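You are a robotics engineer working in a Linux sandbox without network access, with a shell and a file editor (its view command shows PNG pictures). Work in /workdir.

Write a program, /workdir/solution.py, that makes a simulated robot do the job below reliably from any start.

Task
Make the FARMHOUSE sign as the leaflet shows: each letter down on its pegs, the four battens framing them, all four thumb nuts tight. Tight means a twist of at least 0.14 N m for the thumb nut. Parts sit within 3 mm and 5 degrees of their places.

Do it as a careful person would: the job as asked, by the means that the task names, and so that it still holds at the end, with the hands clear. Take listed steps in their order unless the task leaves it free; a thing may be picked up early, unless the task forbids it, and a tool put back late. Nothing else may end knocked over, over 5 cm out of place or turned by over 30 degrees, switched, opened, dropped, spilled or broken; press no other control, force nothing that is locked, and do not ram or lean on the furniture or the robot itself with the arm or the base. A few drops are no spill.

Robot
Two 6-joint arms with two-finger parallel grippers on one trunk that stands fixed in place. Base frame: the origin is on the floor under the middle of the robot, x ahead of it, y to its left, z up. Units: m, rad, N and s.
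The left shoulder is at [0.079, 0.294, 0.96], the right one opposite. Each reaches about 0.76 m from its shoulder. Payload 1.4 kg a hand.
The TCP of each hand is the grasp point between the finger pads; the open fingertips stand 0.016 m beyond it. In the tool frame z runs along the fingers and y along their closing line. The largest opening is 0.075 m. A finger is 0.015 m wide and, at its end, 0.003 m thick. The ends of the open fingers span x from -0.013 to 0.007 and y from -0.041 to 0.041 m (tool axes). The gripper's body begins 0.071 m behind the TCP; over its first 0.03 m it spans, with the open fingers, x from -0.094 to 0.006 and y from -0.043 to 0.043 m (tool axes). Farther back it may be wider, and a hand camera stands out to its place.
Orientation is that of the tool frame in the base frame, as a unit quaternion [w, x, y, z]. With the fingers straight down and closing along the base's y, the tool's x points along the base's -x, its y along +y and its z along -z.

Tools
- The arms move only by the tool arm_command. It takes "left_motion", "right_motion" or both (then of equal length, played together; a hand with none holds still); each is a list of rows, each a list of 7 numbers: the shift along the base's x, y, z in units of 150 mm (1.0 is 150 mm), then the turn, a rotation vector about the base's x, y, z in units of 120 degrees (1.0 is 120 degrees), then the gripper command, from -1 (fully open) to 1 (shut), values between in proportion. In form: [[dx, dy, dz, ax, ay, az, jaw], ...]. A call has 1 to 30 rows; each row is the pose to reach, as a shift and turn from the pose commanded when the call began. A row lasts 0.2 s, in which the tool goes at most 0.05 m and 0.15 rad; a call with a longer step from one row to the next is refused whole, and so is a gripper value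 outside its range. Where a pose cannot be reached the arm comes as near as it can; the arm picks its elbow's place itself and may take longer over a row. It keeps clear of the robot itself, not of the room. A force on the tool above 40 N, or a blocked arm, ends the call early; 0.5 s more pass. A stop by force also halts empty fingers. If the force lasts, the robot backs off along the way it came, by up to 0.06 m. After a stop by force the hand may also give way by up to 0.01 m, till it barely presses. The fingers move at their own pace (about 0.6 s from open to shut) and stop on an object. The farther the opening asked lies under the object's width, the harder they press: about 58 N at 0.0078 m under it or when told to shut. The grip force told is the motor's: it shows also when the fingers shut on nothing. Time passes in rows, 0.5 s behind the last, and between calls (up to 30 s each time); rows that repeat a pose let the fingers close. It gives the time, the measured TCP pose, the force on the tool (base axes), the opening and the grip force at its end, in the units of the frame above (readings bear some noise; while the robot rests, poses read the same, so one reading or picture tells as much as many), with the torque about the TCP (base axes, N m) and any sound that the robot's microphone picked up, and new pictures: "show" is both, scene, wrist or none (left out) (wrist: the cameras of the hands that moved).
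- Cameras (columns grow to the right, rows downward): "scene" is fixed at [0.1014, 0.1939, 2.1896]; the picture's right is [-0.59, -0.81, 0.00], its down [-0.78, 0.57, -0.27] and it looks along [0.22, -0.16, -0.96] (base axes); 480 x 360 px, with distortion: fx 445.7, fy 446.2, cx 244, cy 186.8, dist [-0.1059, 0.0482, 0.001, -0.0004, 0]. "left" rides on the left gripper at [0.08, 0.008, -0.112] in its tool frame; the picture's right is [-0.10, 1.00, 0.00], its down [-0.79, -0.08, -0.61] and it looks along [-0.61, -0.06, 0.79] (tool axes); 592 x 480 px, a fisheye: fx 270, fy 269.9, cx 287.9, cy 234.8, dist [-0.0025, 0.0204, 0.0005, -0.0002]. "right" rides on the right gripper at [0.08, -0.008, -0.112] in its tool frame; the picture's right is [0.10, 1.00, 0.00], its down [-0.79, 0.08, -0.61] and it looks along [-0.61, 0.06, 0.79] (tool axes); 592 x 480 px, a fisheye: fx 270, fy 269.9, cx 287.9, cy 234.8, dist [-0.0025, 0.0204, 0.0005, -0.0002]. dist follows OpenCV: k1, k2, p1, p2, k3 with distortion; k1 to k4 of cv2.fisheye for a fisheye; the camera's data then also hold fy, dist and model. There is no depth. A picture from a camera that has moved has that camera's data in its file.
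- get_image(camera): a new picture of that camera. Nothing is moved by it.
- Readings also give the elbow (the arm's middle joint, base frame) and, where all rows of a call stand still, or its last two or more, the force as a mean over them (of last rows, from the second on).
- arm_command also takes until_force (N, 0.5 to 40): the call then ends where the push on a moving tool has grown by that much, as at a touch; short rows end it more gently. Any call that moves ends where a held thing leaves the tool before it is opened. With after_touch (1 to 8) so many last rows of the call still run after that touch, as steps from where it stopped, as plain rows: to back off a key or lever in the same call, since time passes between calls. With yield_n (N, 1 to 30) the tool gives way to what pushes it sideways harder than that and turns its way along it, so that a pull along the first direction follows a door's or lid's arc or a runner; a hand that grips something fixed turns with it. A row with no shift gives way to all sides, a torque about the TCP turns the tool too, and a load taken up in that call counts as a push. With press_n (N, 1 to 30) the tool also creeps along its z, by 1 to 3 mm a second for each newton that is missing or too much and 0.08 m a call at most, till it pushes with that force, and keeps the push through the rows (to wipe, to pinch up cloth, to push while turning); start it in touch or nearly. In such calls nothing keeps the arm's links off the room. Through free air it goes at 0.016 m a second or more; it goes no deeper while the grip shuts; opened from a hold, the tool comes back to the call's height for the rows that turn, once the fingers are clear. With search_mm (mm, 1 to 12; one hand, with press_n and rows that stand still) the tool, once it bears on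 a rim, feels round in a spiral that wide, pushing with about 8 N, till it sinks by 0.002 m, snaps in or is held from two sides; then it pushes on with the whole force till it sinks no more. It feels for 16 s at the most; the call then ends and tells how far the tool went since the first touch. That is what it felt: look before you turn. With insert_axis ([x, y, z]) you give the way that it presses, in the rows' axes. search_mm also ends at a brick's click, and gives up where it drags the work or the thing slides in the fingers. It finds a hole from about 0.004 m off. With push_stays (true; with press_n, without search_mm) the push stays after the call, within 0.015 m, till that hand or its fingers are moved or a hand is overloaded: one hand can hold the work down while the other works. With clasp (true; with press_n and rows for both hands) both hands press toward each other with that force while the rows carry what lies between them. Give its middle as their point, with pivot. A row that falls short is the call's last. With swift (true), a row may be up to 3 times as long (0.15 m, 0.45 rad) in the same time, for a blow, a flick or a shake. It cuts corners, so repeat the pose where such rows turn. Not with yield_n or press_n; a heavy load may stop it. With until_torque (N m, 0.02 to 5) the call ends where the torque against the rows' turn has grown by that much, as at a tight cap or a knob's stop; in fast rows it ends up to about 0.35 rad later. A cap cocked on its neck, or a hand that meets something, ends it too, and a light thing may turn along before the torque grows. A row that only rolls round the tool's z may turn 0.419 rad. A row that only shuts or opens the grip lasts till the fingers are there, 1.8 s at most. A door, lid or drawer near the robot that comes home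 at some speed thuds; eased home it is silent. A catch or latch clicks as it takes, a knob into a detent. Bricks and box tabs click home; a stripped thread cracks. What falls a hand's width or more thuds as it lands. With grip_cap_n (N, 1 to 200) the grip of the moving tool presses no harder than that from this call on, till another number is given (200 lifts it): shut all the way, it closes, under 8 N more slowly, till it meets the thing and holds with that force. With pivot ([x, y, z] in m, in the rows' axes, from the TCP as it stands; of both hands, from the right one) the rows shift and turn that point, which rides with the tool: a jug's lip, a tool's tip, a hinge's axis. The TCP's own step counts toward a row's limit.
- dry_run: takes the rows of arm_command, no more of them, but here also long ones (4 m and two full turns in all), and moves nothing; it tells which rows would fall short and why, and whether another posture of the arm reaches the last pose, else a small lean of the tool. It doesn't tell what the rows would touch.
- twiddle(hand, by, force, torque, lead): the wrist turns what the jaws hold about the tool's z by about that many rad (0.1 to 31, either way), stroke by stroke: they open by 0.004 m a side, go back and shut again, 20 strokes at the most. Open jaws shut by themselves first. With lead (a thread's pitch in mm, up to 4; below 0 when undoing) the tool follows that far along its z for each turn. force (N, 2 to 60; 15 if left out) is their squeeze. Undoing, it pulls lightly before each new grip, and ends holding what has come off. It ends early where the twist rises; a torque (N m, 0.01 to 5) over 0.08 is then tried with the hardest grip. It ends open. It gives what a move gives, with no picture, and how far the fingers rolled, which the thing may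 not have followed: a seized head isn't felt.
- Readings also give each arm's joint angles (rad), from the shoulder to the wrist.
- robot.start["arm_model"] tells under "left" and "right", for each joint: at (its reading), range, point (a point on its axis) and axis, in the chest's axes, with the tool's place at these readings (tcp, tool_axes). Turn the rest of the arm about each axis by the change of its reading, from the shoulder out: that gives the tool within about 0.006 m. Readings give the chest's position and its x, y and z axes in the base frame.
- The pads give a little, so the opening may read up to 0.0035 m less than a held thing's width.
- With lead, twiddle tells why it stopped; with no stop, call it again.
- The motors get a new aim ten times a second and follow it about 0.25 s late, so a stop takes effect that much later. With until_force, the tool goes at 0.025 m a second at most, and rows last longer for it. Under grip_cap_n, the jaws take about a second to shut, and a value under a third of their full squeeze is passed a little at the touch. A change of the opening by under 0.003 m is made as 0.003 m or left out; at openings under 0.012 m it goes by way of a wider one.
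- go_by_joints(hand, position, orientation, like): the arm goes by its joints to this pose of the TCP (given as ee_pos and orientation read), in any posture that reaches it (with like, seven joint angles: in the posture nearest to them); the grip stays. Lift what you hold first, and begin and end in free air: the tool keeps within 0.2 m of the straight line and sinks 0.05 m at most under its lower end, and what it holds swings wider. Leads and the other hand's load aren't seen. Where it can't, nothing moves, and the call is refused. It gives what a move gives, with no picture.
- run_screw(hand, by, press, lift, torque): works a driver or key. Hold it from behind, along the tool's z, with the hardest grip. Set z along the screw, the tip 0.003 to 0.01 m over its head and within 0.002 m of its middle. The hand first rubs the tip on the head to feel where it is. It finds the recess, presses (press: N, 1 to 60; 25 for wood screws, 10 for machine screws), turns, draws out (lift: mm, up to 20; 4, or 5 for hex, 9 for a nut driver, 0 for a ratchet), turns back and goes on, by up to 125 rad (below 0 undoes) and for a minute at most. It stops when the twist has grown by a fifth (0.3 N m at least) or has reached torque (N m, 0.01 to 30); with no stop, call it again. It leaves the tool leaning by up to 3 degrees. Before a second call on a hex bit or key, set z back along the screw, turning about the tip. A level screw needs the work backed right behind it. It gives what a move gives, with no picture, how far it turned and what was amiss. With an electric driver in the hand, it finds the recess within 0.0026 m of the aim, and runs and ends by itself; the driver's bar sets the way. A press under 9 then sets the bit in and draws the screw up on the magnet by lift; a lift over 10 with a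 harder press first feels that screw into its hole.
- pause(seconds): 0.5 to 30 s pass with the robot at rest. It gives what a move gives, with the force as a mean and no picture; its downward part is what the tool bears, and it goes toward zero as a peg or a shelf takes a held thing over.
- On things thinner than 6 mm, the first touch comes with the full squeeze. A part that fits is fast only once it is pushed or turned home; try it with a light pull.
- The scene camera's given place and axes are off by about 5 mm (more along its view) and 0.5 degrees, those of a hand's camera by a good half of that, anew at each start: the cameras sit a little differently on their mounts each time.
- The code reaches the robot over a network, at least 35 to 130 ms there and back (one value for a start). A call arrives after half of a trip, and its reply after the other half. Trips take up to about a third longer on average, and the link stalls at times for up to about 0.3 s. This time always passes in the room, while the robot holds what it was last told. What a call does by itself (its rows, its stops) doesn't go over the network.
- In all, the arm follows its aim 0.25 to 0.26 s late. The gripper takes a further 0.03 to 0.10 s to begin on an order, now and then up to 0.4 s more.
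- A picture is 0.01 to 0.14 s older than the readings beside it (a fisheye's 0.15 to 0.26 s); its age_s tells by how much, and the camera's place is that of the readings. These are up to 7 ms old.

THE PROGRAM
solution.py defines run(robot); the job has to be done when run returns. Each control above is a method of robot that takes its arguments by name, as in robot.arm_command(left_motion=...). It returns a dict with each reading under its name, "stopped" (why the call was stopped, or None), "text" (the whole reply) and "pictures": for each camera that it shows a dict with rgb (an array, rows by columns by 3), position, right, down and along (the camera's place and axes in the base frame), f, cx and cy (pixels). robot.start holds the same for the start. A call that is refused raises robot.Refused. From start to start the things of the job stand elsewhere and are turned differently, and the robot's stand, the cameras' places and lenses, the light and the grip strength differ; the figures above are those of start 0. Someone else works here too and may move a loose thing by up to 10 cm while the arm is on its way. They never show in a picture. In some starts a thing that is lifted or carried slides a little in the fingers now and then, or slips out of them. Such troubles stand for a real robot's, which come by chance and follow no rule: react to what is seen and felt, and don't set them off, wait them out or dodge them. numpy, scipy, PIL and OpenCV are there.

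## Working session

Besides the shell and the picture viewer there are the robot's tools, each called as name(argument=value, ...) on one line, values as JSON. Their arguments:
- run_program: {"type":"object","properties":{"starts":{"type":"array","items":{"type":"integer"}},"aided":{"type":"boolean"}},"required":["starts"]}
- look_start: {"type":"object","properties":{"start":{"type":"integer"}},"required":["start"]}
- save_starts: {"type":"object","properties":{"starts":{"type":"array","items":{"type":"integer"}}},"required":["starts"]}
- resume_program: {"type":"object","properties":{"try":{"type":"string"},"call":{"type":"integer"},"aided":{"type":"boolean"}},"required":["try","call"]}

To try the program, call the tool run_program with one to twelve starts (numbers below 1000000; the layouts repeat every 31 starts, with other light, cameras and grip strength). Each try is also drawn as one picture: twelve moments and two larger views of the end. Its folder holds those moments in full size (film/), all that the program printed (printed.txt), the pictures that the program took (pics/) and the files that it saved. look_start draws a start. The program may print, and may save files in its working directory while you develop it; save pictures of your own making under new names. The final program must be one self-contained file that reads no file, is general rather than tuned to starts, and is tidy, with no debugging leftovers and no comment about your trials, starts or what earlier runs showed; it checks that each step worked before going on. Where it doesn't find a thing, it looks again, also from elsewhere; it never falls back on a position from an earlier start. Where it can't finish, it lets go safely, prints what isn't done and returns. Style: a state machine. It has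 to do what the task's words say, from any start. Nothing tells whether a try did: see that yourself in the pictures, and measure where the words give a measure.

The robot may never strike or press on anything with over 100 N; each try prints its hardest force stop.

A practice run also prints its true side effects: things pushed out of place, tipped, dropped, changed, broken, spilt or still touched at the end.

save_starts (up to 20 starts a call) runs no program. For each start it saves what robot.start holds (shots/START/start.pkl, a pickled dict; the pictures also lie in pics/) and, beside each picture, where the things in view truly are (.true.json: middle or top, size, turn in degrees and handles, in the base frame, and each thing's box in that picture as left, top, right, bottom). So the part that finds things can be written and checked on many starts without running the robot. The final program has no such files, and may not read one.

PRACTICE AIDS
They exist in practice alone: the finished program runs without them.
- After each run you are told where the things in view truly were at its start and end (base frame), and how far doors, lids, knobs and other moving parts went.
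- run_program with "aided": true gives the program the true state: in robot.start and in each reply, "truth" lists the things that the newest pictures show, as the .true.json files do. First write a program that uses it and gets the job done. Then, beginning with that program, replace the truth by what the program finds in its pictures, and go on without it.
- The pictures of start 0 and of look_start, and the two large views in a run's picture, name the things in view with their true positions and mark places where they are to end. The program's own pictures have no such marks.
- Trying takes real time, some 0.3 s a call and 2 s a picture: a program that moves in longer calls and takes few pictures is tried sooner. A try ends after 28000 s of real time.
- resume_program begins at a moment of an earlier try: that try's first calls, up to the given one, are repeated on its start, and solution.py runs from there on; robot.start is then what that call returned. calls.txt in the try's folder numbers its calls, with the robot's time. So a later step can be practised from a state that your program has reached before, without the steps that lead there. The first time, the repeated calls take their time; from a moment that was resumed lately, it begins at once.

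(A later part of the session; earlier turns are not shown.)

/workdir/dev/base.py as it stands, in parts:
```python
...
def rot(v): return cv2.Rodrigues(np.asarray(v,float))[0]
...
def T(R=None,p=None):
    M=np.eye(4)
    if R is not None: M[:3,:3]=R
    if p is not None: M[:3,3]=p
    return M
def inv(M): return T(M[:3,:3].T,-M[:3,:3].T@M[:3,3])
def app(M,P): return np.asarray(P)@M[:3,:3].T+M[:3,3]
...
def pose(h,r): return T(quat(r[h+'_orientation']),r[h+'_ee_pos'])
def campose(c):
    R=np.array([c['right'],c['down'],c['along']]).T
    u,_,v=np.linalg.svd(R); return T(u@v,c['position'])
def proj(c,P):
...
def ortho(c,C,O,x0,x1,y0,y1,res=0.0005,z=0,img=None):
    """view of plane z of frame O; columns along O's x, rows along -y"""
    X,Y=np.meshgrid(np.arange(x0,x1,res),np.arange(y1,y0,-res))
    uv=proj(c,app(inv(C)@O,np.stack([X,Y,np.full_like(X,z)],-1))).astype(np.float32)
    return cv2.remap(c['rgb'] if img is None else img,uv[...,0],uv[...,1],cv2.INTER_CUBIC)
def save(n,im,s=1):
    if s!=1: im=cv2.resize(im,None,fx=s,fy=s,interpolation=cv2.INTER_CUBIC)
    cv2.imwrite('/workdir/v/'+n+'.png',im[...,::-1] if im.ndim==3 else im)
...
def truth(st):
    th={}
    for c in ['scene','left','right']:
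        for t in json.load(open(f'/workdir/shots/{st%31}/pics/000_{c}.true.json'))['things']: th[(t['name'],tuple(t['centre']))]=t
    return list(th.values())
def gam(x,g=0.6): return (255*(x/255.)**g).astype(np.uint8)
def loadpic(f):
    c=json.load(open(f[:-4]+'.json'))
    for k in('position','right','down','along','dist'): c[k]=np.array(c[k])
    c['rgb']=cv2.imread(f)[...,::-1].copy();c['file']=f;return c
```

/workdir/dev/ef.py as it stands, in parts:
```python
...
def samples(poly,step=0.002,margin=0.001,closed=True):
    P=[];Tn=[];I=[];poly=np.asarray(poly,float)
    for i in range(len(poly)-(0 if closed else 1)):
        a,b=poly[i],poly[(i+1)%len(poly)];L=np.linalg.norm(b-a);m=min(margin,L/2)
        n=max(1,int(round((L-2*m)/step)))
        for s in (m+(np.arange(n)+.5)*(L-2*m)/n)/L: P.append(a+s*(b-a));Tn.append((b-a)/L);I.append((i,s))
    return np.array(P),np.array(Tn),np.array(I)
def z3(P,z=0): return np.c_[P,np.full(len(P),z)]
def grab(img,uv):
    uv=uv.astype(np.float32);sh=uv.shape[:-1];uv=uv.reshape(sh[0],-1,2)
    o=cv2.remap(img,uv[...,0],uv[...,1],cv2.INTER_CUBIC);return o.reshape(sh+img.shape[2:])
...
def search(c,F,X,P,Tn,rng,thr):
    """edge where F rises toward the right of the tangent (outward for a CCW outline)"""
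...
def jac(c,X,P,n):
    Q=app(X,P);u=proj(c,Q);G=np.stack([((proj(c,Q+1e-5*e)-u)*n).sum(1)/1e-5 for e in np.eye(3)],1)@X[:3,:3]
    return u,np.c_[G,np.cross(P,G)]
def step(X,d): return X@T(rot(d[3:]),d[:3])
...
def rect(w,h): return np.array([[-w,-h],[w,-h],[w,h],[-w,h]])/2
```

run_program(starts=[0])

```text
start 0: the program ran to its end; ended at 11 s after 7 calls; force stops 0; side effects: none; picture: runs/009_start0/film.png
truly, at the start (base frame, m): short batten middle [0.357, 0.276, 0.747], turned -176.0 degrees; tin f letter middle [0.359, 0.346, 0.747], turned -106.0 degrees; tin a letter middle [0.292, 0.166, 0.746], turned -94.0 degrees; long batten middle [0.574, -0.093, 0.747], turned -90.0 degrees; tin r letter middle [0.481, 0.33, 0.746], turned 19.0 degrees; tin h letter middle [0.258, -0.02, 0.746], turned -164.0 degrees; short batten middle [0.572, -0.472, 0.747], turned -47.0 degrees; tin o letter middle [0.302, -0.501, 0.746], turned -9.0 degrees; tin u letter middle [0.292, -0.415, 0.746], turned -93.0 degrees; long batten middle [0.524, -0.073, 0.747], turned -90.0 degrees; tin s letter middle [0.27, -0.183, 0.746], turned -122.0 degrees; tin e letter middle [0.274, -0.272, 0.746], turned 67.0 degrees; tin m letter middle [0.299, 0.089, 0.746], turned -152.0 degrees; thumb nut middle [0.585, 0.27, 0.747], turned 115.0 degrees; thumb nut middle [0.623, -0.237, 0.739], turned 11.0 degrees; thumb nut middle [0.596, 0.365, 0.739], turned -70.0 degrees
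truly, at the end (base frame, m): short batten middle [0.357, 0.276, 0.747], turned -176.0 degrees; tin f letter middle [0.359, 0.346, 0.747], turned -106.0 degrees; tin a letter middle [0.292, 0.166, 0.746], turned -94.0 degrees; long batten middle [0.574, -0.093, 0.747], turned -90.0 degrees; tin r letter middle [0.481, 0.33, 0.746], turned 19.0 degrees; tin h letter middle [0.258, -0.02, 0.746], turned -164.0 degrees; short batten middle [0.572, -0.472, 0.747], turned -47.0 degrees; tin o letter middle [0.302, -0.501, 0.746], turned -9.0 degrees; tin u letter middle [0.292, -0.415, 0.746], turned -93.0 degrees; long batten middle [0.524, -0.073, 0.747], turned -90.0 degrees; tin s letter middle [0.27, -0.183, 0.746], turned -122.0 degrees; tin e letter middle [0.274, -0.272, 0.746], turned 67.0 degrees; tin m letter middle [0.299, 0.089, 0.746], turned -152.0 degrees; thumb nut middle [0.585, 0.27, 0.747], turned 115.0 degrees; thumb nut middle [0.623, -0.237, 0.739], turned 11.0 degrees; thumb nut middle [0.596, 0.365, 0.739], turned -70.0 degrees
4.1 0.075 0.075 0.1
5.8 0.0559 0.0559 0.1
7.5 0.0381 0.0381 0.3
9.1 0.019 0.019 0.1
10.8 0.0 0.0 44.7
```

```bash
cd /workdir/dev; cat > h2.py <<'E'
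from base import *
log=pickle.load(open('../runs/009_start0/log.pkl','rb'))
out=[]
for l in log:
    c=l['r']['pictures']['left']
    im=cv2.resize(gam(c['rgb'][180:380,110:490],0.55),None,fx=2,fy=2,interpolation=cv2.INTER_CUBIC)
    out.append(im)
out.append(cv2.resize(gam(log[0]['r']['pictures']['right']['rgb'][180:380,110:490],0.55),None,fx=2,fy=2,interpolation=cv2.INTER_CUBIC))
save('h3',np.vstack([np.hstack(out[i:i+2]) for i in (0,2,4)]))
E
python h2.py
```

```text
(no output)
```

View /workdir/v/h3.png

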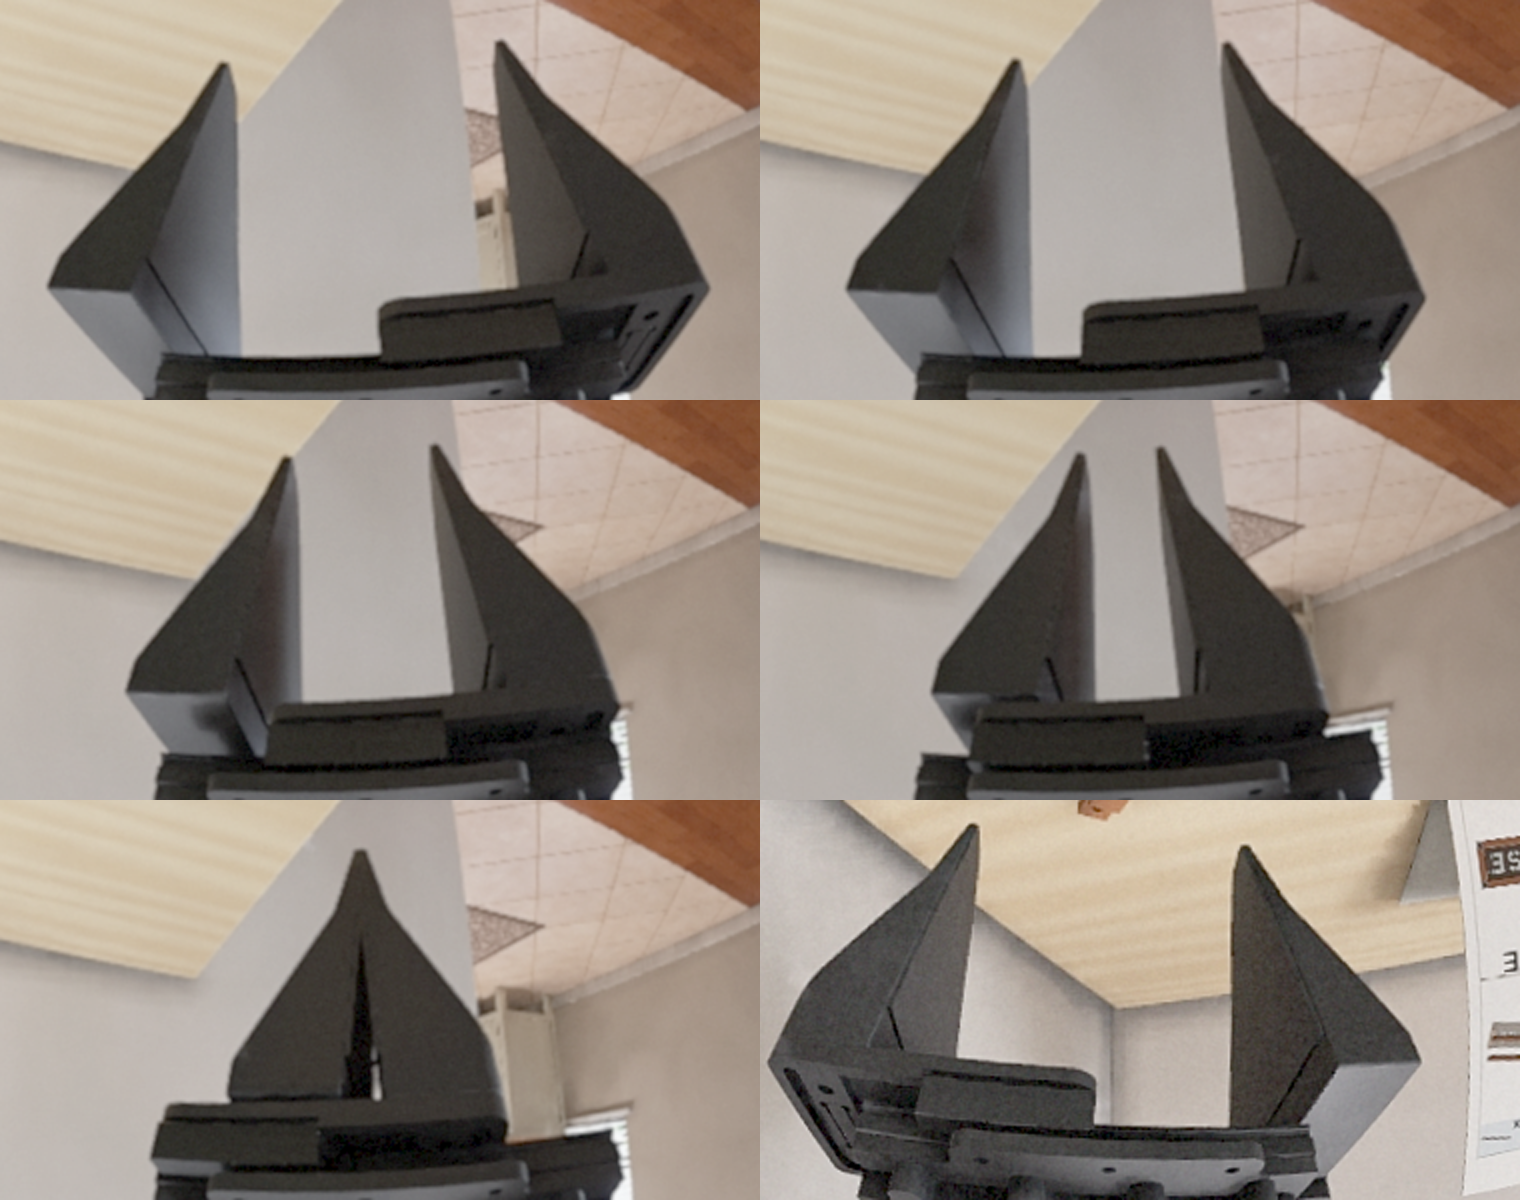

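```bash
cd /workdir/dev; cat > h3.py <<'E'
from ef import *
log=pickle.load(open('../runs/009_start0/log.pkl','rb'))
for h in('left','right'):
  r0=log[0]['r'];Mt=inv(pose(h,r0))@campose(r0['pictures'][h]);print(h,Mt[:3,3],Mt[:3,:3].round(4).tolist())
  s=1 if h=='left' else -1
  R=np.array([[-.1*s,.995,0],[-.787,-.079*s,-.612],[-.609,-.061*s,.791]]).T;u,_,v=np.linalg.svd(R);R=u@v
  ph=np.radians(np.arange(26,62,0.1));tp=np.arange(-0.75,0.75,0.002)
  PH,TP=np.meshgrid(ph,tp,indexing='ij')
  d=np.stack([-np.sin(PH),TP,np.cos(PH)],-1)@R
  E=[]
  for l in log:
    c=l['r']['pictures'][h];im=grab(c['rgb'].astype(np.float32),proj(c,d)).mean(2)
    E.append(im)
  save('h3'+h,gam(np.vstack(E[:4]).clip(0,255)))
  op=np.array([l['r'][h+'_opening'] for l in log])
  for i in list(range(20,80,5))+list(range(80,260,15)):
    ed=[]
    for k in range(4):
      p=E[k][i];b=p<62
      t=np.nonzero(b[1:]!=b[:-1])[0];o=[]
      for j in t:
        lo,hi=p[max(j-4,0)],p[min(j+5,len(p)-1)];m=(lo+hi)/2;seg=p[max(j-4,0):j+6];xs=tp[max(j-4,0):j+6]
        o.append(np.interp(m,seg,xs) if hi>lo else np.interp(m,seg[::-1],xs[::-1]))
      ed.append(o)
    ks=[k for k in range(4) if len(ed[k])==4]
    if len(ks)<3: continue
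    e=np.array([ed[k] for k in ks]);out=[]
    for j,sg in enumerate((-1,-1,1,1)):
      a,b=np.polyfit(sg*op[ks]/2,e[:,j],1);rho=1/a
      out.append('(%.1f %.1f %.1f)'%(80-1000*rho*np.sin(ph[i]),1000*b*rho+8*s,-111.3+1000*rho*np.cos(ph[i])))
    print(round(np.degrees(ph[i]),1),len(ks),*out)
E
python h3.py
```

```text
left [ 0.0802  0.0079 -0.1113] [[-0.0968, -0.7878, -0.6082], [0.9953, -0.0759, -0.06], [0.0011, -0.6112, 0.7915]]
41.5 4 (3.5 -11.7 -24.9) (-20.8 0.7 2.6) (-20.5 1.2 2.3) (2.2 14.3 -23.4)
43.0 4 (4.1 -13.2 -29.9) (-23.2 0.7 -0.7) (-23.4 1.3 -0.4) (2.0 16.2 -27.7)
44.5 4 (4.0 -15.1 -34.0) (-26.4 0.3 -3.0) (-25.7 1.4 -3.7) (2.1 18.0 -32.0)
46.0 4 (3.8 -16.8 -37.7) (-28.4 0.3 -6.6) (-28.1 1.6 -6.9) (2.2 19.6 -36.2)
47.5 3 (3.7 -18.5 -41.4) (-31.2 0.0 -9.4) (-30.0 1.6 -10.5) (2.3 21.2 -40.1)
right [ 0.08   -0.0085 -0.1115] [[0.0987, -0.7861, -0.6102], [0.9951, 0.0791, 0.0591], [0.0018, -0.6131, 0.79]]
28.0 4 (3417.1 3575.7 -6387.5) (-1132.7 -1216.6 2169.5) (-651.5 1006.5 1264.4) (-2201.8 3304.3 4180.1)
28.5 4 (1129.1 1102.1 -2043.4) (-1592.7 -1611.0 2969.3) (-459.9 719.4 883.1) (-3097.1 4529.2 5740.3)
38.5 3 (4.1 -14.3 -15.8) (-25.9 -3.7 21.8) (-16.0 -2.2 9.4) (5.7 10.3 -17.9)
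40.0 4 (4.5 -16.1 -21.3) (-19.1 -2.0 6.8) (-19.0 -2.0 6.7) (5.9 12.2 -23.0)
50.5 3 (2.9 -26.3 -47.7) (-37.3 -3.1 -14.6) (-37.8 -0.4 -14.2) (5.2 23.6 -49.6)
```

```bash
cd /workdir/dev; cat > h4.py <<'E'
from ef import *
log=pickle.load(open('../runs/009_start0/log.pkl','rb'))
for h in('left','right'):
  s=1 if h=='left' else -1
  R=np.array([[-.0985*s,.995,0],[-.787,-.078*s,-.612],[-.609,-.060*s,.791]]).T;u,_,v=np.linalg.svd(R);R=u@v
  ph=np.radians(np.arange(26,62,0.1));tp=np.arange(-0.75,0.75,0.001)
  PH,TP=np.meshgrid(ph,tp,indexing='ij')
  d=np.stack([-np.sin(PH),TP,np.cos(PH)],-1)@R
  E=[np.log(grab(l['r']['pictures'][h]['rgb'].astype(np.float32),proj(l['r']['pictures'][h],d)).mean(2)+8) for l in log]
  op=np.array([l['r'][h+'_opening'] for l in log])
  G=[cv2.Sobel(cv2.GaussianBlur(e,(0,0),1.5),-1,1,0) for e in E]
  print(h)
  for i in list(range(15,90,5))+list(range(90,280,15)):
    out=[]
    for j,(sg,pol) in enumerate(((-1,-1),(-1,1),(1,-1),(1,1))):
      rho,y0=np.meshgrid(np.arange(0.09,0.165,0.0002),np.arange(-0.035,0.035,0.0001))
      sc=sum(np.sqrt(np.maximum(0,pol*np.interp((y0-0.008*s+sg*op[k]/2)/rho,tp,G[k][i]))) for k in range(5 if j in(0,3) else 4))
      k=np.unravel_index(sc.argmax(),sc.shape);r,y=rho[k],y0[k]
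      out.append('(%5.1f %5.1f %5.1f|%.1f)'%(80-1000*r*np.sin(ph[i]),1000*y,-111.3+1000*r*np.cos(ph[i]),sc.max()))
    print(round(np.degrees(ph[i]),1),*out)
E
python h4.py
```

```text
left
27.5 ( 31.3  25.1 -17.8|0.9) ( 27.8  32.4 -11.1|0.9) ( 23.2  25.0  -2.2|1.1) ( 30.1   3.0 -15.5|1.0)
28.0 ( 37.1  34.9 -30.6|1.0) ( 22.3  34.1  -2.7|0.7) ( 33.0  18.1 -22.8|1.1) ( 26.1   4.7  -9.9|1.1)
28.5 ( 36.4  34.8 -31.0|1.1) ( 23.1  33.6  -6.5|0.8) ( 10.6  22.5  16.5|1.3) ( 25.6   4.5 -11.1|1.1)
29.0 ( 36.4  34.2 -32.6|1.0) ( 19.1  34.7  -1.4|0.8) ( 25.0  31.6 -12.1|1.4) ( 24.8  14.1 -11.8|1.1)
29.5 (  2.4  -4.2  25.9|0.8) ( 17.8  34.5  -1.3|0.8) ( 35.5  24.8 -32.6|1.4) ( 22.3   5.2  -9.3|1.1)
30.0 (  7.8  24.7  13.8|0.8) ( 17.8  34.5  -3.6|0.8) ( 26.4  34.5 -18.5|1.1) ( 22.1  14.5 -11.0|1.1)
30.5 ( 24.6   0.8 -17.2|0.9) ( 18.5  34.1  -6.9|0.8) ( 16.4  34.9  -3.3|1.1) ( 21.0  14.5 -11.2|1.2)
31.0 (  5.3  -0.6  13.0|2.6) (  4.2   0.6  14.9|2.0) (  4.0   2.2  15.2|1.6) (  5.3   3.3  13.0|2.1)
31.5 (  4.4  -0.6  12.0|5.2) (  2.3   0.7  15.6|4.3) (  1.6   2.0  16.6|4.1) (  4.3   3.4  12.2|5.0)
32.0 (  4.2  -1.1  10.0|5.5) ( -0.2   0.5  17.1|4.2) ( -0.1   2.1  16.9|4.9) (  3.2   4.0  11.7|5.3)
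32.5 (  3.9  -1.6   8.1|5.5) ( -1.9   0.7  17.2|3.8) ( -1.8   2.0  17.1|4.6) (  3.8   4.3   8.3|5.3)
33.0 (  4.4  -1.8   5.1|5.4) ( -3.7   0.6  17.5|3.7) ( -3.3   2.0  17.0|4.3) (  3.8   4.8   6.1|5.5)
33.5 (  4.7  -2.1   2.4|5.5) ( -4.1   1.0  15.8|3.5) ( -5.3   2.0  17.6|4.1) (  3.4   5.2   4.4|5.6)
34.0 (  4.7  -2.4   0.3|5.5) ( -5.4   1.2  15.4|3.7) ( -7.6   2.0  18.5|4.0) (  3.6   5.6   1.9|5.3)
34.5 (  4.1  -3.0  -0.9|5.5) ( -7.0   1.1  15.3|3.6) ( -8.5   1.9  17.4|3.9) (  3.5   6.0  -0.0|5.6)
35.0 (  4.2  -3.4  -3.0|5.4) ( -8.3   1.0  14.8|3.5) ( -9.6   1.9  16.7|3.8) (  3.7   6.3  -2.4|5.6)
36.5 (  4.8  -4.1  -9.7|5.5) (-11.5   0.9  12.3|3.4) (-11.5   1.6  12.3|3.9) (  3.7   7.3  -8.2|5.6)
38.0 (  5.1  -5.4 -15.5|5.0) (-14.2   1.0   9.3|3.7) (-13.3   1.4   8.2|3.9) (  4.0   8.5 -14.1|5.3)
39.5 (  4.9  -7.6 -20.2|5.0) (-17.8   0.6   7.4|3.8) (-17.4   1.6   6.9|3.7) (  3.9  10.7 -19.0|5.1)
41.0 (  5.7  -9.2 -25.9|4.9) (-20.2   0.6   4.0|3.7) (-19.2   1.5   2.8|3.9) (  4.7  12.5 -24.7|4.9)
42.5 (  5.0 -11.4 -29.5|4.8) (-22.3   0.7   0.3|3.7) (-22.4   1.7   0.5|4.0) (  4.3  14.5 -28.7|5.0)
44.0 (  5.4 -13.0 -34.0|4.8) (-25.6   0.3  -2.0|3.7) (-24.2   1.7  -3.4|4.1) (  3.6  16.5 -32.2|5.1)
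45.5 (  5.1 -14.9 -37.7|4.9) (-28.6   0.0  -4.6|3.6) (-27.1   1.9  -6.0|4.1) (  3.8  18.1 -36.4|5.2)
47.0 (  5.1 -16.4 -41.5|4.8) (-31.8  -0.3  -7.1|3.5) (-30.1   2.1  -8.6|3.9) (  4.1  19.7 -40.5|5.0)
48.5 (  5.6 -17.6 -45.4|5.1) (-33.1  -0.1 -11.2|3.4) (-35.2   2.5  -9.4|3.5) (  4.5  20.9 -44.5|4.6)
50.0 (  5.5 -19.0 -48.8|5.0) (-34.9  -0.1 -14.9|3.5) (-35.7   2.4 -14.2|3.8) (  0.6  24.4 -44.7|4.2)
51.5 (  4.4 -21.2 -51.2|5.0) (-38.3  -0.5 -17.2|3.5) (-38.8   2.7 -16.8|4.1) (  3.0  24.0 -50.0|4.8)
53.0 (  4.9 -22.0 -54.7|5.2) (-41.6  -0.8 -19.7|3.5) (-41.4   2.9 -19.8|4.0) (  2.9  24.4 -53.2|4.5)
right
27.5 ( 14.2  25.8  15.2|1.6) ( 35.6  32.7 -26.0|1.2) ( 25.0 -25.6  -5.6|1.0) ( 30.9 -32.6 -16.9|1.3)
28.0 ( 37.0 -18.8 -30.4|1.1) ( 37.7 -23.4 -31.7|1.2) ( 26.5  31.8 -10.6|1.1) ( 26.3  33.0 -10.3|1.1)
28.5 ( 35.5 -19.3 -29.4|1.1) ( 27.9 -31.1 -15.3|1.2) ( 31.9  32.1 -22.7|1.2) ( 37.1  34.2 -32.2|1.0)
29.0 ( 36.0 -14.3 -31.9|1.0) ( 24.8 -22.4 -11.8|1.2) ( 29.4  34.3 -20.0|1.1) (  9.5  -1.2  15.9|1.3)
29.5 (  7.1  -4.4  17.5|5.2) (  4.1  -3.9  22.9|3.6) (  3.7  -1.2  23.6|4.5) (  7.9  -0.7  16.1|5.6)
30.0 (  6.0  -5.0  16.9|6.6) (  3.8  -2.8  20.7|5.8) (  3.5  -1.9  21.2|5.7) (  7.4  -0.1  14.4|6.3)
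30.5 (  7.0  -5.2  12.6|6.2) (  0.7  -3.0  23.3|5.5) (  1.5  -1.9  21.9|5.9) (  6.5   0.6  13.5|6.6)
31.0 (  6.3  -5.8  11.3|6.5) ( -0.9  -3.0  23.3|5.6) ( -0.1  -1.7  22.1|5.5) (  7.6   0.9   9.2|6.4)
31.5 (  5.9  -6.4   9.6|6.1) ( -2.1  -2.9  22.7|5.3) ( -1.0  -2.1  20.9|5.3) (  6.5   1.6   8.6|6.1)
32.0 (  5.9  -6.7   7.3|6.1) ( -3.0  -2.6  21.5|5.1) ( -2.5  -2.1  20.7|5.6) (  7.0   1.7   5.6|5.9)
32.5 (  6.5  -6.9   4.1|6.2) ( -4.6  -2.6  21.4|5.0) ( -4.1  -2.0  20.8|5.3) (  6.9   2.1   3.4|6.1)
33.0 (  6.7  -7.2   1.6|6.0) ( -5.2  -2.4  19.9|4.9) ( -5.7  -1.9  20.7|5.0) (  8.1   2.2  -0.6|6.4)
33.5 (  6.6  -7.5  -0.4|6.0) ( -6.3  -2.4  19.1|4.6) ( -6.2  -2.2  19.0|5.1) (  7.3   2.8  -1.4|6.2)
34.0 (  6.4  -8.0  -2.2|5.7) ( -7.3  -2.4  18.2|4.4) ( -6.0  -2.6  16.2|5.3) (  6.7   3.4  -2.7|6.6)
34.5 (  6.4  -8.4  -4.2|6.3) (-10.5  -3.0  20.4|4.6) ( -7.3  -2.4  15.8|5.2) (  6.1   4.1  -3.8|6.3)
35.0 (  6.4  -8.6  -6.1|5.5) (-10.6  -2.7  18.1|4.7) ( -8.9  -2.2  15.7|5.2) (  7.8   3.8  -8.3|6.2)
36.5 (  6.0 -10.4 -11.3|5.0) (-11.5  -2.2  12.3|4.8) (-11.6  -2.1  12.5|5.3) (  7.8   5.8 -13.7|5.7)
38.0 (  5.9 -12.7 -16.4|5.1) (-15.9  -2.5  11.5|4.4) (-16.2  -1.6  11.8|5.0) (  8.2   7.7 -19.4|5.5)
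39.5 (  6.3 -14.6 -21.9|5.3) (-18.2  -2.3   7.8|4.3) (-17.8  -2.1   7.4|4.9) (  7.9   9.8 -23.8|5.6)
41.0 (  5.7 -16.6 -25.9|5.2) (-20.9  -2.5   4.8|3.9) (-20.9  -1.8   4.8|5.1) (  7.6  12.0 -28.0|5.6)
42.5 (  5.7 -18.3 -30.2|5.6) (-22.7  -2.4   0.8|3.1) (-23.0  -1.8   1.1|5.1) (  7.7  13.7 -32.4|5.7)
44.0 (  6.6 -19.7 -35.3|5.3) (-25.2  -2.6  -2.4|3.8) (-26.4  -1.4  -1.1|5.1) (  7.8  15.3 -36.5|5.2)
45.5 (  5.7 -21.6 -38.3|5.1) (-28.1  -2.8  -5.0|3.7) (-28.7  -1.2  -4.5|5.2) (  7.1  17.4 -39.7|4.8)
47.0 (  6.3 -22.7 -42.6|5.9) (-30.1  -2.9  -8.6|4.0) (-30.4  -1.2  -8.3|4.9) (  7.0  19.0 -43.2|5.4)
48.5 (  5.7 -24.1 -45.6|5.9) (-33.5  -3.2 -10.8|4.2) (-33.2  -0.9 -11.1|5.2) (  7.2  20.5 -46.9|5.5)
50.0 (  4.9 -25.0 -48.3|5.5) (-37.2  -3.4 -13.0|4.3) (-36.0  -0.7 -14.0|5.5) (  6.8  21.9 -49.8|5.4)
51.5 (  4.2 -25.5 -51.0|5.5) (  0.5  -5.4 -48.1|5.3) (-39.7  -0.2 -16.1|5.4) (  6.0  22.6 -52.4|5.6)
53.0 (  4.1 -25.5 -54.1|5.7) ( -3.1  -5.2 -48.7|5.1) (-43.3   0.2 -18.4|5.7) (  4.8  23.4 -54.6|5.3)
```

```bash
cd /workdir/dev; cat > h5.py <<'E'
from ef import *
def mount(h):
    s=1 if h=='left' else -1
    R=np.array([[-.0985*s,.995,0],[-.787,-.078*s,-.612],[-.609,-.060*s,.791]]).T;u,_,v=np.linalg.svd(R);return T(u@v,[.08,.008*s,-.1113])
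OUT=np.array([(6,2.0,15.6),(6,2.9,12),(6,4.9,0),(6,7,-12),(6,12.9,-26),(6,18.2,-38)])*1e-3
INN=np.array([(4,0,16),(-5,0,16),(-9,0,13),(-22,0,-0.5),(-36,0,-16)])*1e-3
def model(op,OUT=OUT,INN=INN):
    P=[];Tn=[];I=[]
    for sg in(1,-1):
        for k,(line,d) in enumerate(((OUT,1),(INN,-1))):
            p,t,i=samples(line*[1,sg,1]+[0,sg*op/2,0],0.0015,0.0003,False);P.append(p);Tn.append(t*sg*d);I.append(np.c_[np.full(len(i),k),i,np.full(len(i),sg)])
    return np.vstack(P),np.vstack(Tn),np.vstack(I)
def fitf(c,h,op,flip,OUT=OUT,INN=INN):
    F=np.sqrt(c['rgb'].astype(np.float32).mean(2));P,Tn,I=model(op,OUT,INN);X=inv(mount(h));Tn=Tn*flip
    for rng in(14,8,4,2,2):
        m,n,ok,b=search(c,F,X,P,Tn,rng,0.3)
        for it in range(4):
            u,J=jac(c,X,P,n);r=((m-u)*n).sum(1);sg=max(0.5,rng*0.4*0.7**it);w=ok/(1+(r/sg)**2)**1.5
            J=J[:,:3];H=J.T@(J*w[:,None])+np.eye(3)*1e3;X=step(X,np.r_[np.linalg.solve(H,J.T@(w*r)),0,0,0])
    return X,r,ok,I,n,J
if __name__=='__main__':
  for flip in(1,-1):
    c=loadpic('../shots/0/pics/000_left.png');X,r,ok,I,n,J=fitf(c,'left',0.075,flip);print(flip,ok.mean(),np.median(abs(r[ok])),(mount('left')@X)[:3,3])
    if np.median(abs(r[ok]))<0.8 and ok.mean()>0.6: fl=flip
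  res=[];RR=[]
  for st in range(31):
    for h in('left','right'):
      c=loadpic(f'../shots/{st}/pics/000_{h}.png');X,r,ok,I,n,J=fitf(c,h,0.075,fl);res.append(np.r_[(mount(h)@X)[:3,3]*1000,ok.mean(),np.median(abs(r[ok]))]);RR.append(np.where(ok,r,np.nan))
  res=np.array(res);print(res.round(2));print(res[0::2].mean(0),res[1::2].mean(0),res.std(0))
  RR=np.array(RR);m=np.nanmedian(RR,0)
  for sg in(1,-1):
    for k in(0,1): print(sg,k,m[(I[:,0]==k)&(I[:,3]==sg)].round(1))
E
python h5.py
```

```text
1 0.5 0.2918287049728232 [ 0.001   0.0015 -0.0139]
-1 0.9295774647887324 0.2705897951486512 [-0.002   0.0012 -0.0016]
[[-2.05  1.22 -1.61  0.93  0.27]
 [ 0.16 -2.18  4.06  0.96  0.32]
 [ 3.36  0.56 -4.02  0.94  0.26]
 [ 7.65 -2.8  -4.53  0.94  0.27]
 [-1.67  0.41  2.04  0.94  0.22]
 [-0.43 -2.32 -0.78  0.92  0.27]
 [ 1.84  3.1  -1.1   0.97  0.19]
 [ 2.52  0.02 -0.47  0.95  0.22]
 [ 1.88 -2.86 -3.23  0.91  0.31]
 [ 4.27  2.47 -2.93  0.96  0.35]
 [ 1.76 -0.75 -1.29  0.95  0.24]
 [ 5.73  1.48 -7.9   0.99  0.19]
 [ 2.64  1.97  1.88  0.99  0.29]
 [ 3.66  0.91 -1.3   0.93  0.2 ]
 [ 1.58  1.99 -0.87  0.87  0.31]
 [-0.41  1.19 -2.4   0.93  0.43]
 [-2.57 -1.15  0.45  0.96  0.54]
 [ 0.83 -0.72 -0.08  0.92  0.26]
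 [ 2.16  0.75 -2.32  0.99  0.21]
 [-1.79 -0.19  0.04  0.95  0.26]
 [ 3.63  0.6  -2.53  0.84  0.23]
 [ 2.6  -0.62 -4.89  0.92  0.25]
 [-0.03  1.67  0.31  0.92  0.21]
 [ 2.73 -0.55 -4.6   0.94  0.44]
 [ 1.81 -0.15 -1.29  0.96  0.16]
 [ 2.66 -0.2  -2.5   0.94  0.24]
 [ 2.78  1.24 -3.82  0.97  0.43]
 [ 1.31  0.95 -4.01  0.96  0.35]
 [-2.31 -0.32  4.42  0.96  0.26]
 [ 2.77 -1.21  1.67  0.9   0.21]
 [ 4.38 -0.38 -8.9   0.93  0.35]
 [-0.33  1.27  0.55  0.87  0.22]
 [-0.92  0.66 -1.37  0.96  0.17]
 [ 1.01 -1.94 -0.57  0.98  0.29]
 [-3.11 -1.39 -5.22  0.9   0.19]
 [ 2.44 -0.32 -3.09  0.96  0.29]
 [-3.86 -0.78  4.59  0.91  0.26]
 [-0.09 -1.42 -2.34  0.87  0.35]
 [-0.31  1.38 -0.73  0.92  0.25]
 [-1.51  2.11  2.44  0.93  0.28]
 [-1.49  0.55  3.59  0.97  0.29]
 [-1.26 -2.02  3.33  0.93  0.18]
 [ 3.4   0.33 -6.43  0.93  0.23]
 [-0.39 -0.04  0.3   0.92  0.31]
 [ 3.53 -1.57 -4.01  0.89  0.3 ]
 [-0.92 -0.46 -0.8   0.99  0.17]
 [-0.42 -1.32 -3.55  0.94  0.35]
 [ 3.29 -0.19 -3.14  0.96  0.25]
 [ 3.64  0.37 -0.92  0.97  0.2 ]
 [-2.69  0.73 -1.24  0.99  0.23]
 [ 0.17  3.86  2.84  0.96  0.31]
 [ 0.02  1.26 -4.25  0.9   0.24]
 [ 3.81 -0.61 -0.77  0.98  0.17]
 [ 0.09  0.69  1.56  0.95  0.19]
 [-2.24 -2.48  1.09  0.96  0.28]
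 [ 1.6  -0.44  0.2   0.97  0.31]
 [ 2.02 -1.34 -0.44  0.89  0.27]
 [-4.43 -0.88  4.73  0.88  0.25]
 [ 2.45  0.97 -3.32  0.92  0.24]
 [ 4.62 -2.47  0.04  0.96  0.39]
 [-4.93 -0.25  1.4   0.93  0.38]
 [ 1.    1.56 -2.01  0.87  0.3 ]]
[ 0.675   0.2033 -1.1326  0.9366  0.2705] [ 1.1837 -0.2039 -1.1261  0.9364  0.2754] [2.5469 1.4446 2.9081 0.0352 0.0737]
1 0 [-0.3 -0.3 -0.4 -0.4 -0.3 -0.3 -0.2 -0.2 -0.2 -0.2 -0.1 -0.1 -0.2 -0.1 -0.1 -0.1 -0.   0.1  0.3  0.2  0.2  0.2  0.2  0.2  0.2  0.2  0.2  0.1  0.1  0.1  0.1  0.  -0.1
 -0.1 -0.1 -0.2]
1 1 [ 0.3  0.3  0.3  0.3  0.3  0.3  0.2  0.1  0.1  0.  -0.  -0.1 -0.1 -0.1 -0.2 -0.2 -0.1 -0.2 -0.3 -0.5 -0.7 -0.8 -0.9 -1.1 -1.1 -1.3 -1.4 -1.5 -1.6 -1.8 -1.9 -2.  -2.1
 -2.1 -2.2]
-1 0 [ 0.  -0.  -0.2 -0.2 -0.1 -0.1 -0.1 -0.1 -0.1 -0.1 -0.  -0.1 -0.1 -0.1 -0.  -0.  -0.   0.1  0.2  0.2  0.2  0.2  0.2  0.2  0.1  0.1  0.1  0.1  0.  -0.  -0.  -0.1 -0.2
 -0.2 -0.3 -0.4]
-1 1 [ 0.1  0.5  0.4  0.4  0.5  0.4  0.3  0.2  0.1  0.   0.1 -0.  -0.1 -0.  -0.1 -0.1 -0.1 -0.2 -0.3 -0.4 -0.5 -0.8 -0.9 -1.  -1.1 -1.3 -1.4 -1.5 -1.6 -1.7 -1.8 -1.9 -2.
 -2.1 -2.1]
```

```bash
cd /workdir/dev; cat > s1.py <<'E'
from base import *
out=[]
for st in (1,2,4,7,12,14,17,22,25,26,28,30):
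    c=loadpic(f'../shots/{st}/pics/000_scene.png')
    im=ortho(c,campose(c),T(rot([0,0,-np.pi/2]),[0,0,0.74]),-0.6,0.75,0.1,0.95,0.003)
    cv2.putText(im,str(st),(5,20),0,0.6,(255,0,0),2);out.append(im)
save('s1',np.vstack([np.hstack(out[i:i+3]) for i in range(0,12,3)]))
E
python s1.py; cat ../shots/17/pics/000_scene.true.json | head -c 900
```

```text
{"time_s": 0.0, "things": [{"name": "short batten", "centre": [0.467, 0.315, 0.747], "size": [0.134, 0.02, 0.018], "yaw": 0.0, "tilt": 0, "foot_top_z": [0.738, 0.756], "box": [141, 167, 150, 204]}, {"name": "tin f letter", "centre": [0.342, 0.133, 0.746], "size": [0.043, 0.058, 0.016], "yaw": -88.0, "tilt": 0, "foot_top_z": [0.738, 0.754]}, {"name": "tin a letter", "centre": [0.475, 0.413, 0.742], "size": [0.048, 0.058, 0.016], "yaw": 64.0, "tilt": 17, "foot_top_z": [0.726, 0.759], "box": [111, 174, 127, 192]}, {"name": "long batten", "centre": [0.624, -0.043, 0.747], "size": [0.6, 0.02, 0.018], "yaw": -90.0, "tilt": 0, "foot_top_z": [0.738, 0.756], "box": [164, 139, 333, 147]}, {"name": "tin r letter", "centre": [0.333, 0.358, 0.746], "size": [0.046, 0.058, 0.016], "yaw": 101.0, "tilt": 0, "foot_top_z": [0.738, 0.754], "box": [122, 213, 138, 232]}, {"name": "tin h letter", "centre": [0.
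```

View /workdir/v/s1.png

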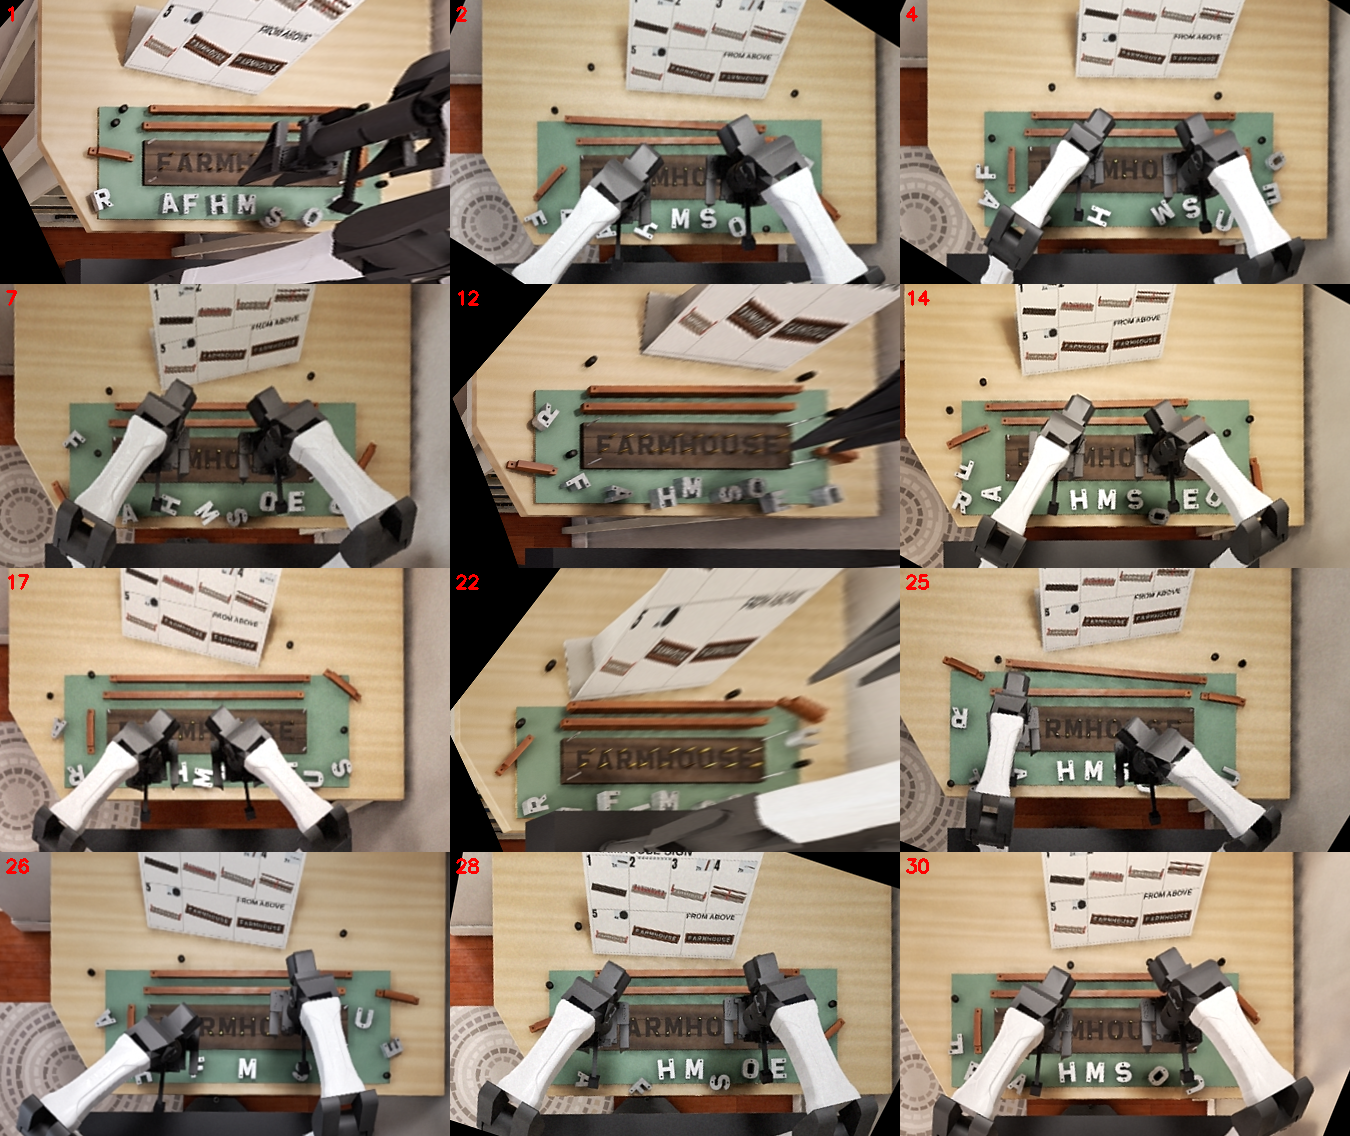

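```bash
cd /workdir/dev; cat > s2.py <<'E'
from base import *
out=[]
for d in sorted(glob.glob('../runs/00[567]_*')):
    st=int(d.split('start')[1]);th=[t for t in truth(st) if 'letter' in t['name']];best=[]
    for f in sorted(glob.glob(d+'/pics/*_left.png')+glob.glob(d+'/pics/*_right.png')):
        c=loadpic(f);C=campose(c)
        for t in th:
            p=app(inv(C),t['centre']);u=proj(c,p)
            if p[2]>0 and 90<u[0]<500 and 60<u[1]<190: best.append((np.linalg.norm(p)-0.002*t.get('tilt',0),f,u,t['name']))
    best.sort(key=lambda b:b[0]);seen=set();n=0
    for b in best:
        if b[3] in seen: continue
        seen.add(b[3]);c=loadpic(b[1]);im=cv2.getRectSubPix(c['rgb'],(130,110),(float(b[2][0]),float(b[2][1])))
        im=cv2.resize(im,None,fx=2,fy=2,interpolation=cv2.INTER_CUBIC);cv2.putText(im,str(st),(5,20),0,0.6,(255,0,0),2);out.append(im);n+=1
        if n==2: break
out=out[:20]+[out[0]*0]*(20-len(out))
save('s2',np.vstack([np.hstack(out[i:i+5]) for i in range(0,20,5)]))
E
python s2.py
```

```text
(no output)
```

View /workdir/v/s2.png

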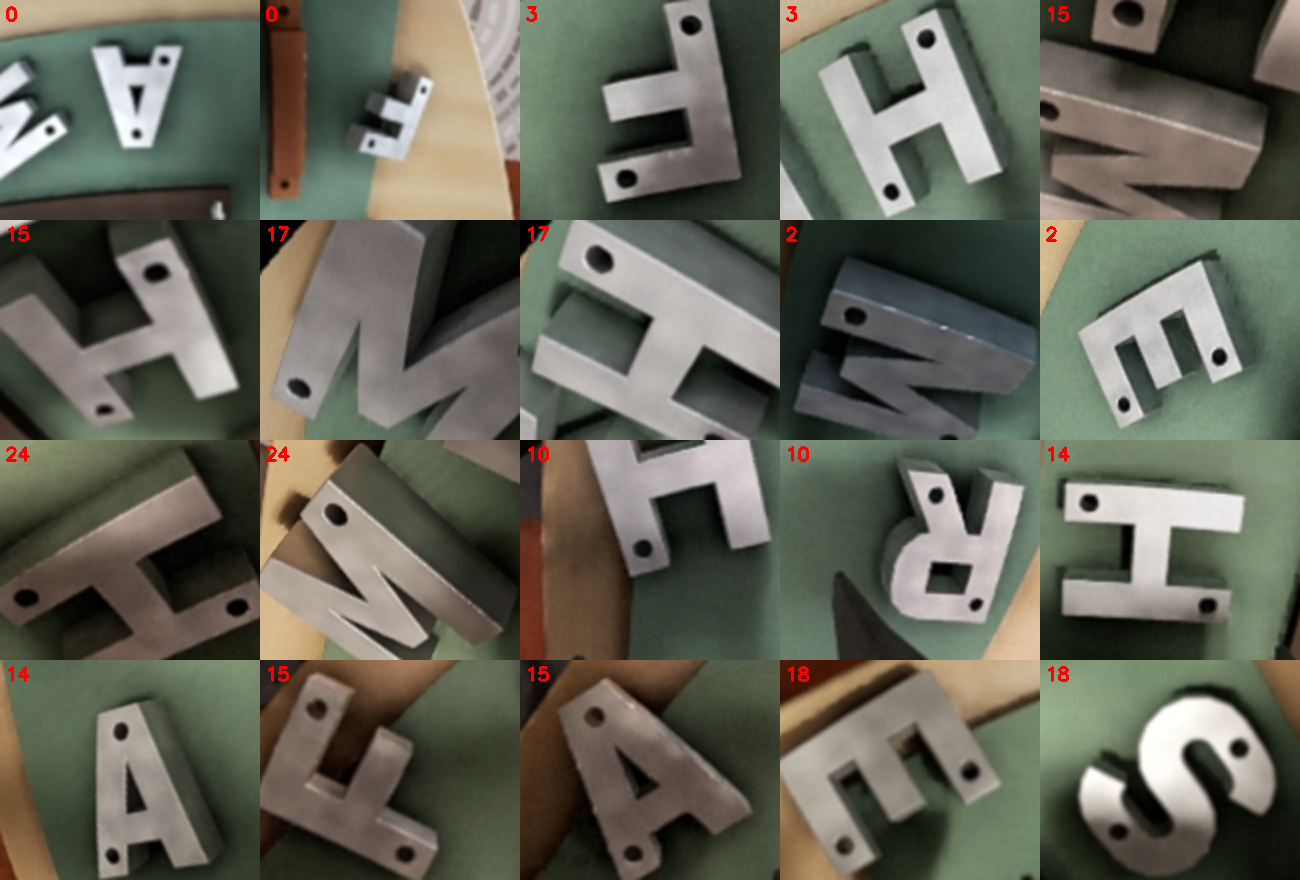

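```bash
cd /workdir/dev; cat b5.py; cat > s3.py <<'E'
from glyph import *
res=pickle.load(open('poses2.pkl','rb'))
print({d:len(r) for d,r in res.items()}, list(res.values())[0][0].keys())
for d,R in res.items():
    print(d,[(i,(inv(o['X'])[:3,3]*1000).round().astype(int).tolist()) for i,o in enumerate(R) if inv(o['X'])[2,3]<0.15][:6])
E
python s3.py
```

```text
from glyph import *
polys=[np.array(p)/1000+[0.06*(WORD.index(k)-4),0] for k in G for p in G[k]]
S=[samples(p,0.003,0.0015) for p in polys];nb=sum(len(s[0]) for s in S);S+=[samples(rect(.5992,.1335),0.006,0.004)]
P=z3(np.vstack([s[0] for s in S]));Tn=z3(np.vstack([s[1] for s in S]))
res={}
for d in ['005_start0','005_start3','006_start2','006_start15','006_start17','006_start24','007_start18']:
  st=int(d.split('start')[-1]);lb=min([t['centre'] for t in truth(st) if t['name']=='long batten'])
  log=pickle.load(open(f'/workdir/runs/{d}/log.pkl','rb'));res[d]=[];last={}
  for i,l in enumerate(log):
    h=l['h'];c=l['r']['pictures'].get(h)
    if c is None: continue
    C=campose(c);F=np.log(cv2.GaussianBlur(c['rgb'][...,0].astype(np.float32),(0,0),0.6)+10)
    best=(0,)
    init=([last[h]] if h in last else [])+[T(rot([0,0,-np.pi/2+D(yaw)]),[lb[0]-.102+dx,lb[1]+dy,0.748]) for yaw in(-3,0) for dx in(0,.012,-.012) for dy in(0,.012,-.012)]
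    for O in init:
        if valid(c,proj(c,app(inv(C)@O,P))).mean()<0.2: break
        X,r,ok=fit(c,F,inv(C)@O,P[::2],Tn[::2],(14,10,6,3))
        u=proj(c,app(X,P[::2]));v=valid(c,u)&(u[:,1]<205);sc=(ok&(abs(r)<0.8)&v).sum()/max(v.sum(),120)
        if sc>best[0]: best=(sc,X)
        if best[0]>0.7: break
    if best[0]>0.6:
        F=cv2.GaussianBlur(c['rgb'][...,0].astype(np.float32),(0,0),0.5)/60
        X,r,ok=fit(c,F,best[1],P[:nb],Tn[:nb],(2,2));last[h]=C@X
        res[d].append(dict(i=i,h=h,X=X,C=C,q=joints(h,l['r']),M=pose(h,l['r']),cmd=l['cmd'],tag=l.get('tag'),c=c if 'low' in l.get('tag','') else None))
  print(d,len(res[d]))
pickle.dump(res,open('poses2.pkl','wb'))
for d in ['005_start0','005_start3']:
    R=res[d];B=R[0]['C']@R[0]['X'];E=inv(R[0]['M'])@R[0]['C'];q0=ik('left',R[0]['C']@inv(E))
    for o in R:
        print(o['i'],'cmd',((ik('left',o['cmd'])-q0)*1000).round().astype(int),'read',((ik('left',o['C']@inv(E))-q0)*1000).round(1),'true-read',((ik('left',B@inv(o['X'])@inv(E))-ik('left',o['C']@inv(E)))*1000).round(1))
{'005_start0': 17, '005_start3': 0, '006_start2': 12, '006_start15': 13, '006_start17': 20, '006_start24': 17, '007_start18': 28} dict_keys(['i', 'h', 'X', 'C', 'q', 'M', 'cmd', 'tag', 'c'])
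005_start0 []
005_start3 []
006_start2 [(0, [-238, -28, 119]), (1, [-167, -28, 119]), (2, [-97, -30, 119]), (3, [-28, -27, 119]), (4, [-51, -112, 89]), (11, [1, -124, 117])]
006_start15 [(3, [-85, -90, 109]), (4, [-111, -115, 93]), (5, [151, -33, 117]), (6, [79, -33, 118]), (7, [9, -33, 119]), (11, [4, -122, 117])]
006_start17 [(0, [-239, -35, 112]), (1, [-167, -32, 114]), (2, [-96, -31, 113]), (6, [-21, -141, 100]), (7, [-48, -164, 85]), (8, [-96, -128, 85])]
006_start24 [(0, [-244, -20, 122]), (1, [-177, -16, 122]), (2, [-107, -21, 123]), (6, [-196, -114, 119]), (7, [145, -29, 117]), (8, [74, -31, 119])]
007_start18 [(25, [-20, -73, 143])]
```

```bash
cd /workdir/dev; cat > s4.py <<'E'
from glyph import *
res=pickle.load(open('poses2.pkl','rb'))
out=[]
for d,i in (('006_start15',4),('006_start17',8),('006_start24',6),('006_start2',4)):
    o=res[d][i];log=pickle.load(open(f'/workdir/runs/{d}/log.pkl','rb'));c=log[o['i']]['r']['pictures'][o['h']]
    im=cv2.resize(gam(c['rgb'][:260,:],0.7),None,fx=1.25,fy=1.25,interpolation=cv2.INTER_CUBIC)
    for z,col in((0,(255,0,0)),(-.01,(0,0,255))):
        p=z3(samples(rect(.6,.134),0.01)[0],z)
        for u in proj(c,app(o['X'],p)): cv2.circle(im,tuple(((u+.5)*1.25-.5).round().astype(int)),1,col,-1)
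    out.append(im)
save('s4',np.vstack([np.hstack(out[:2]),np.hstack(out[2:])]))
E
python s4.py
```

```text
(no output)
```

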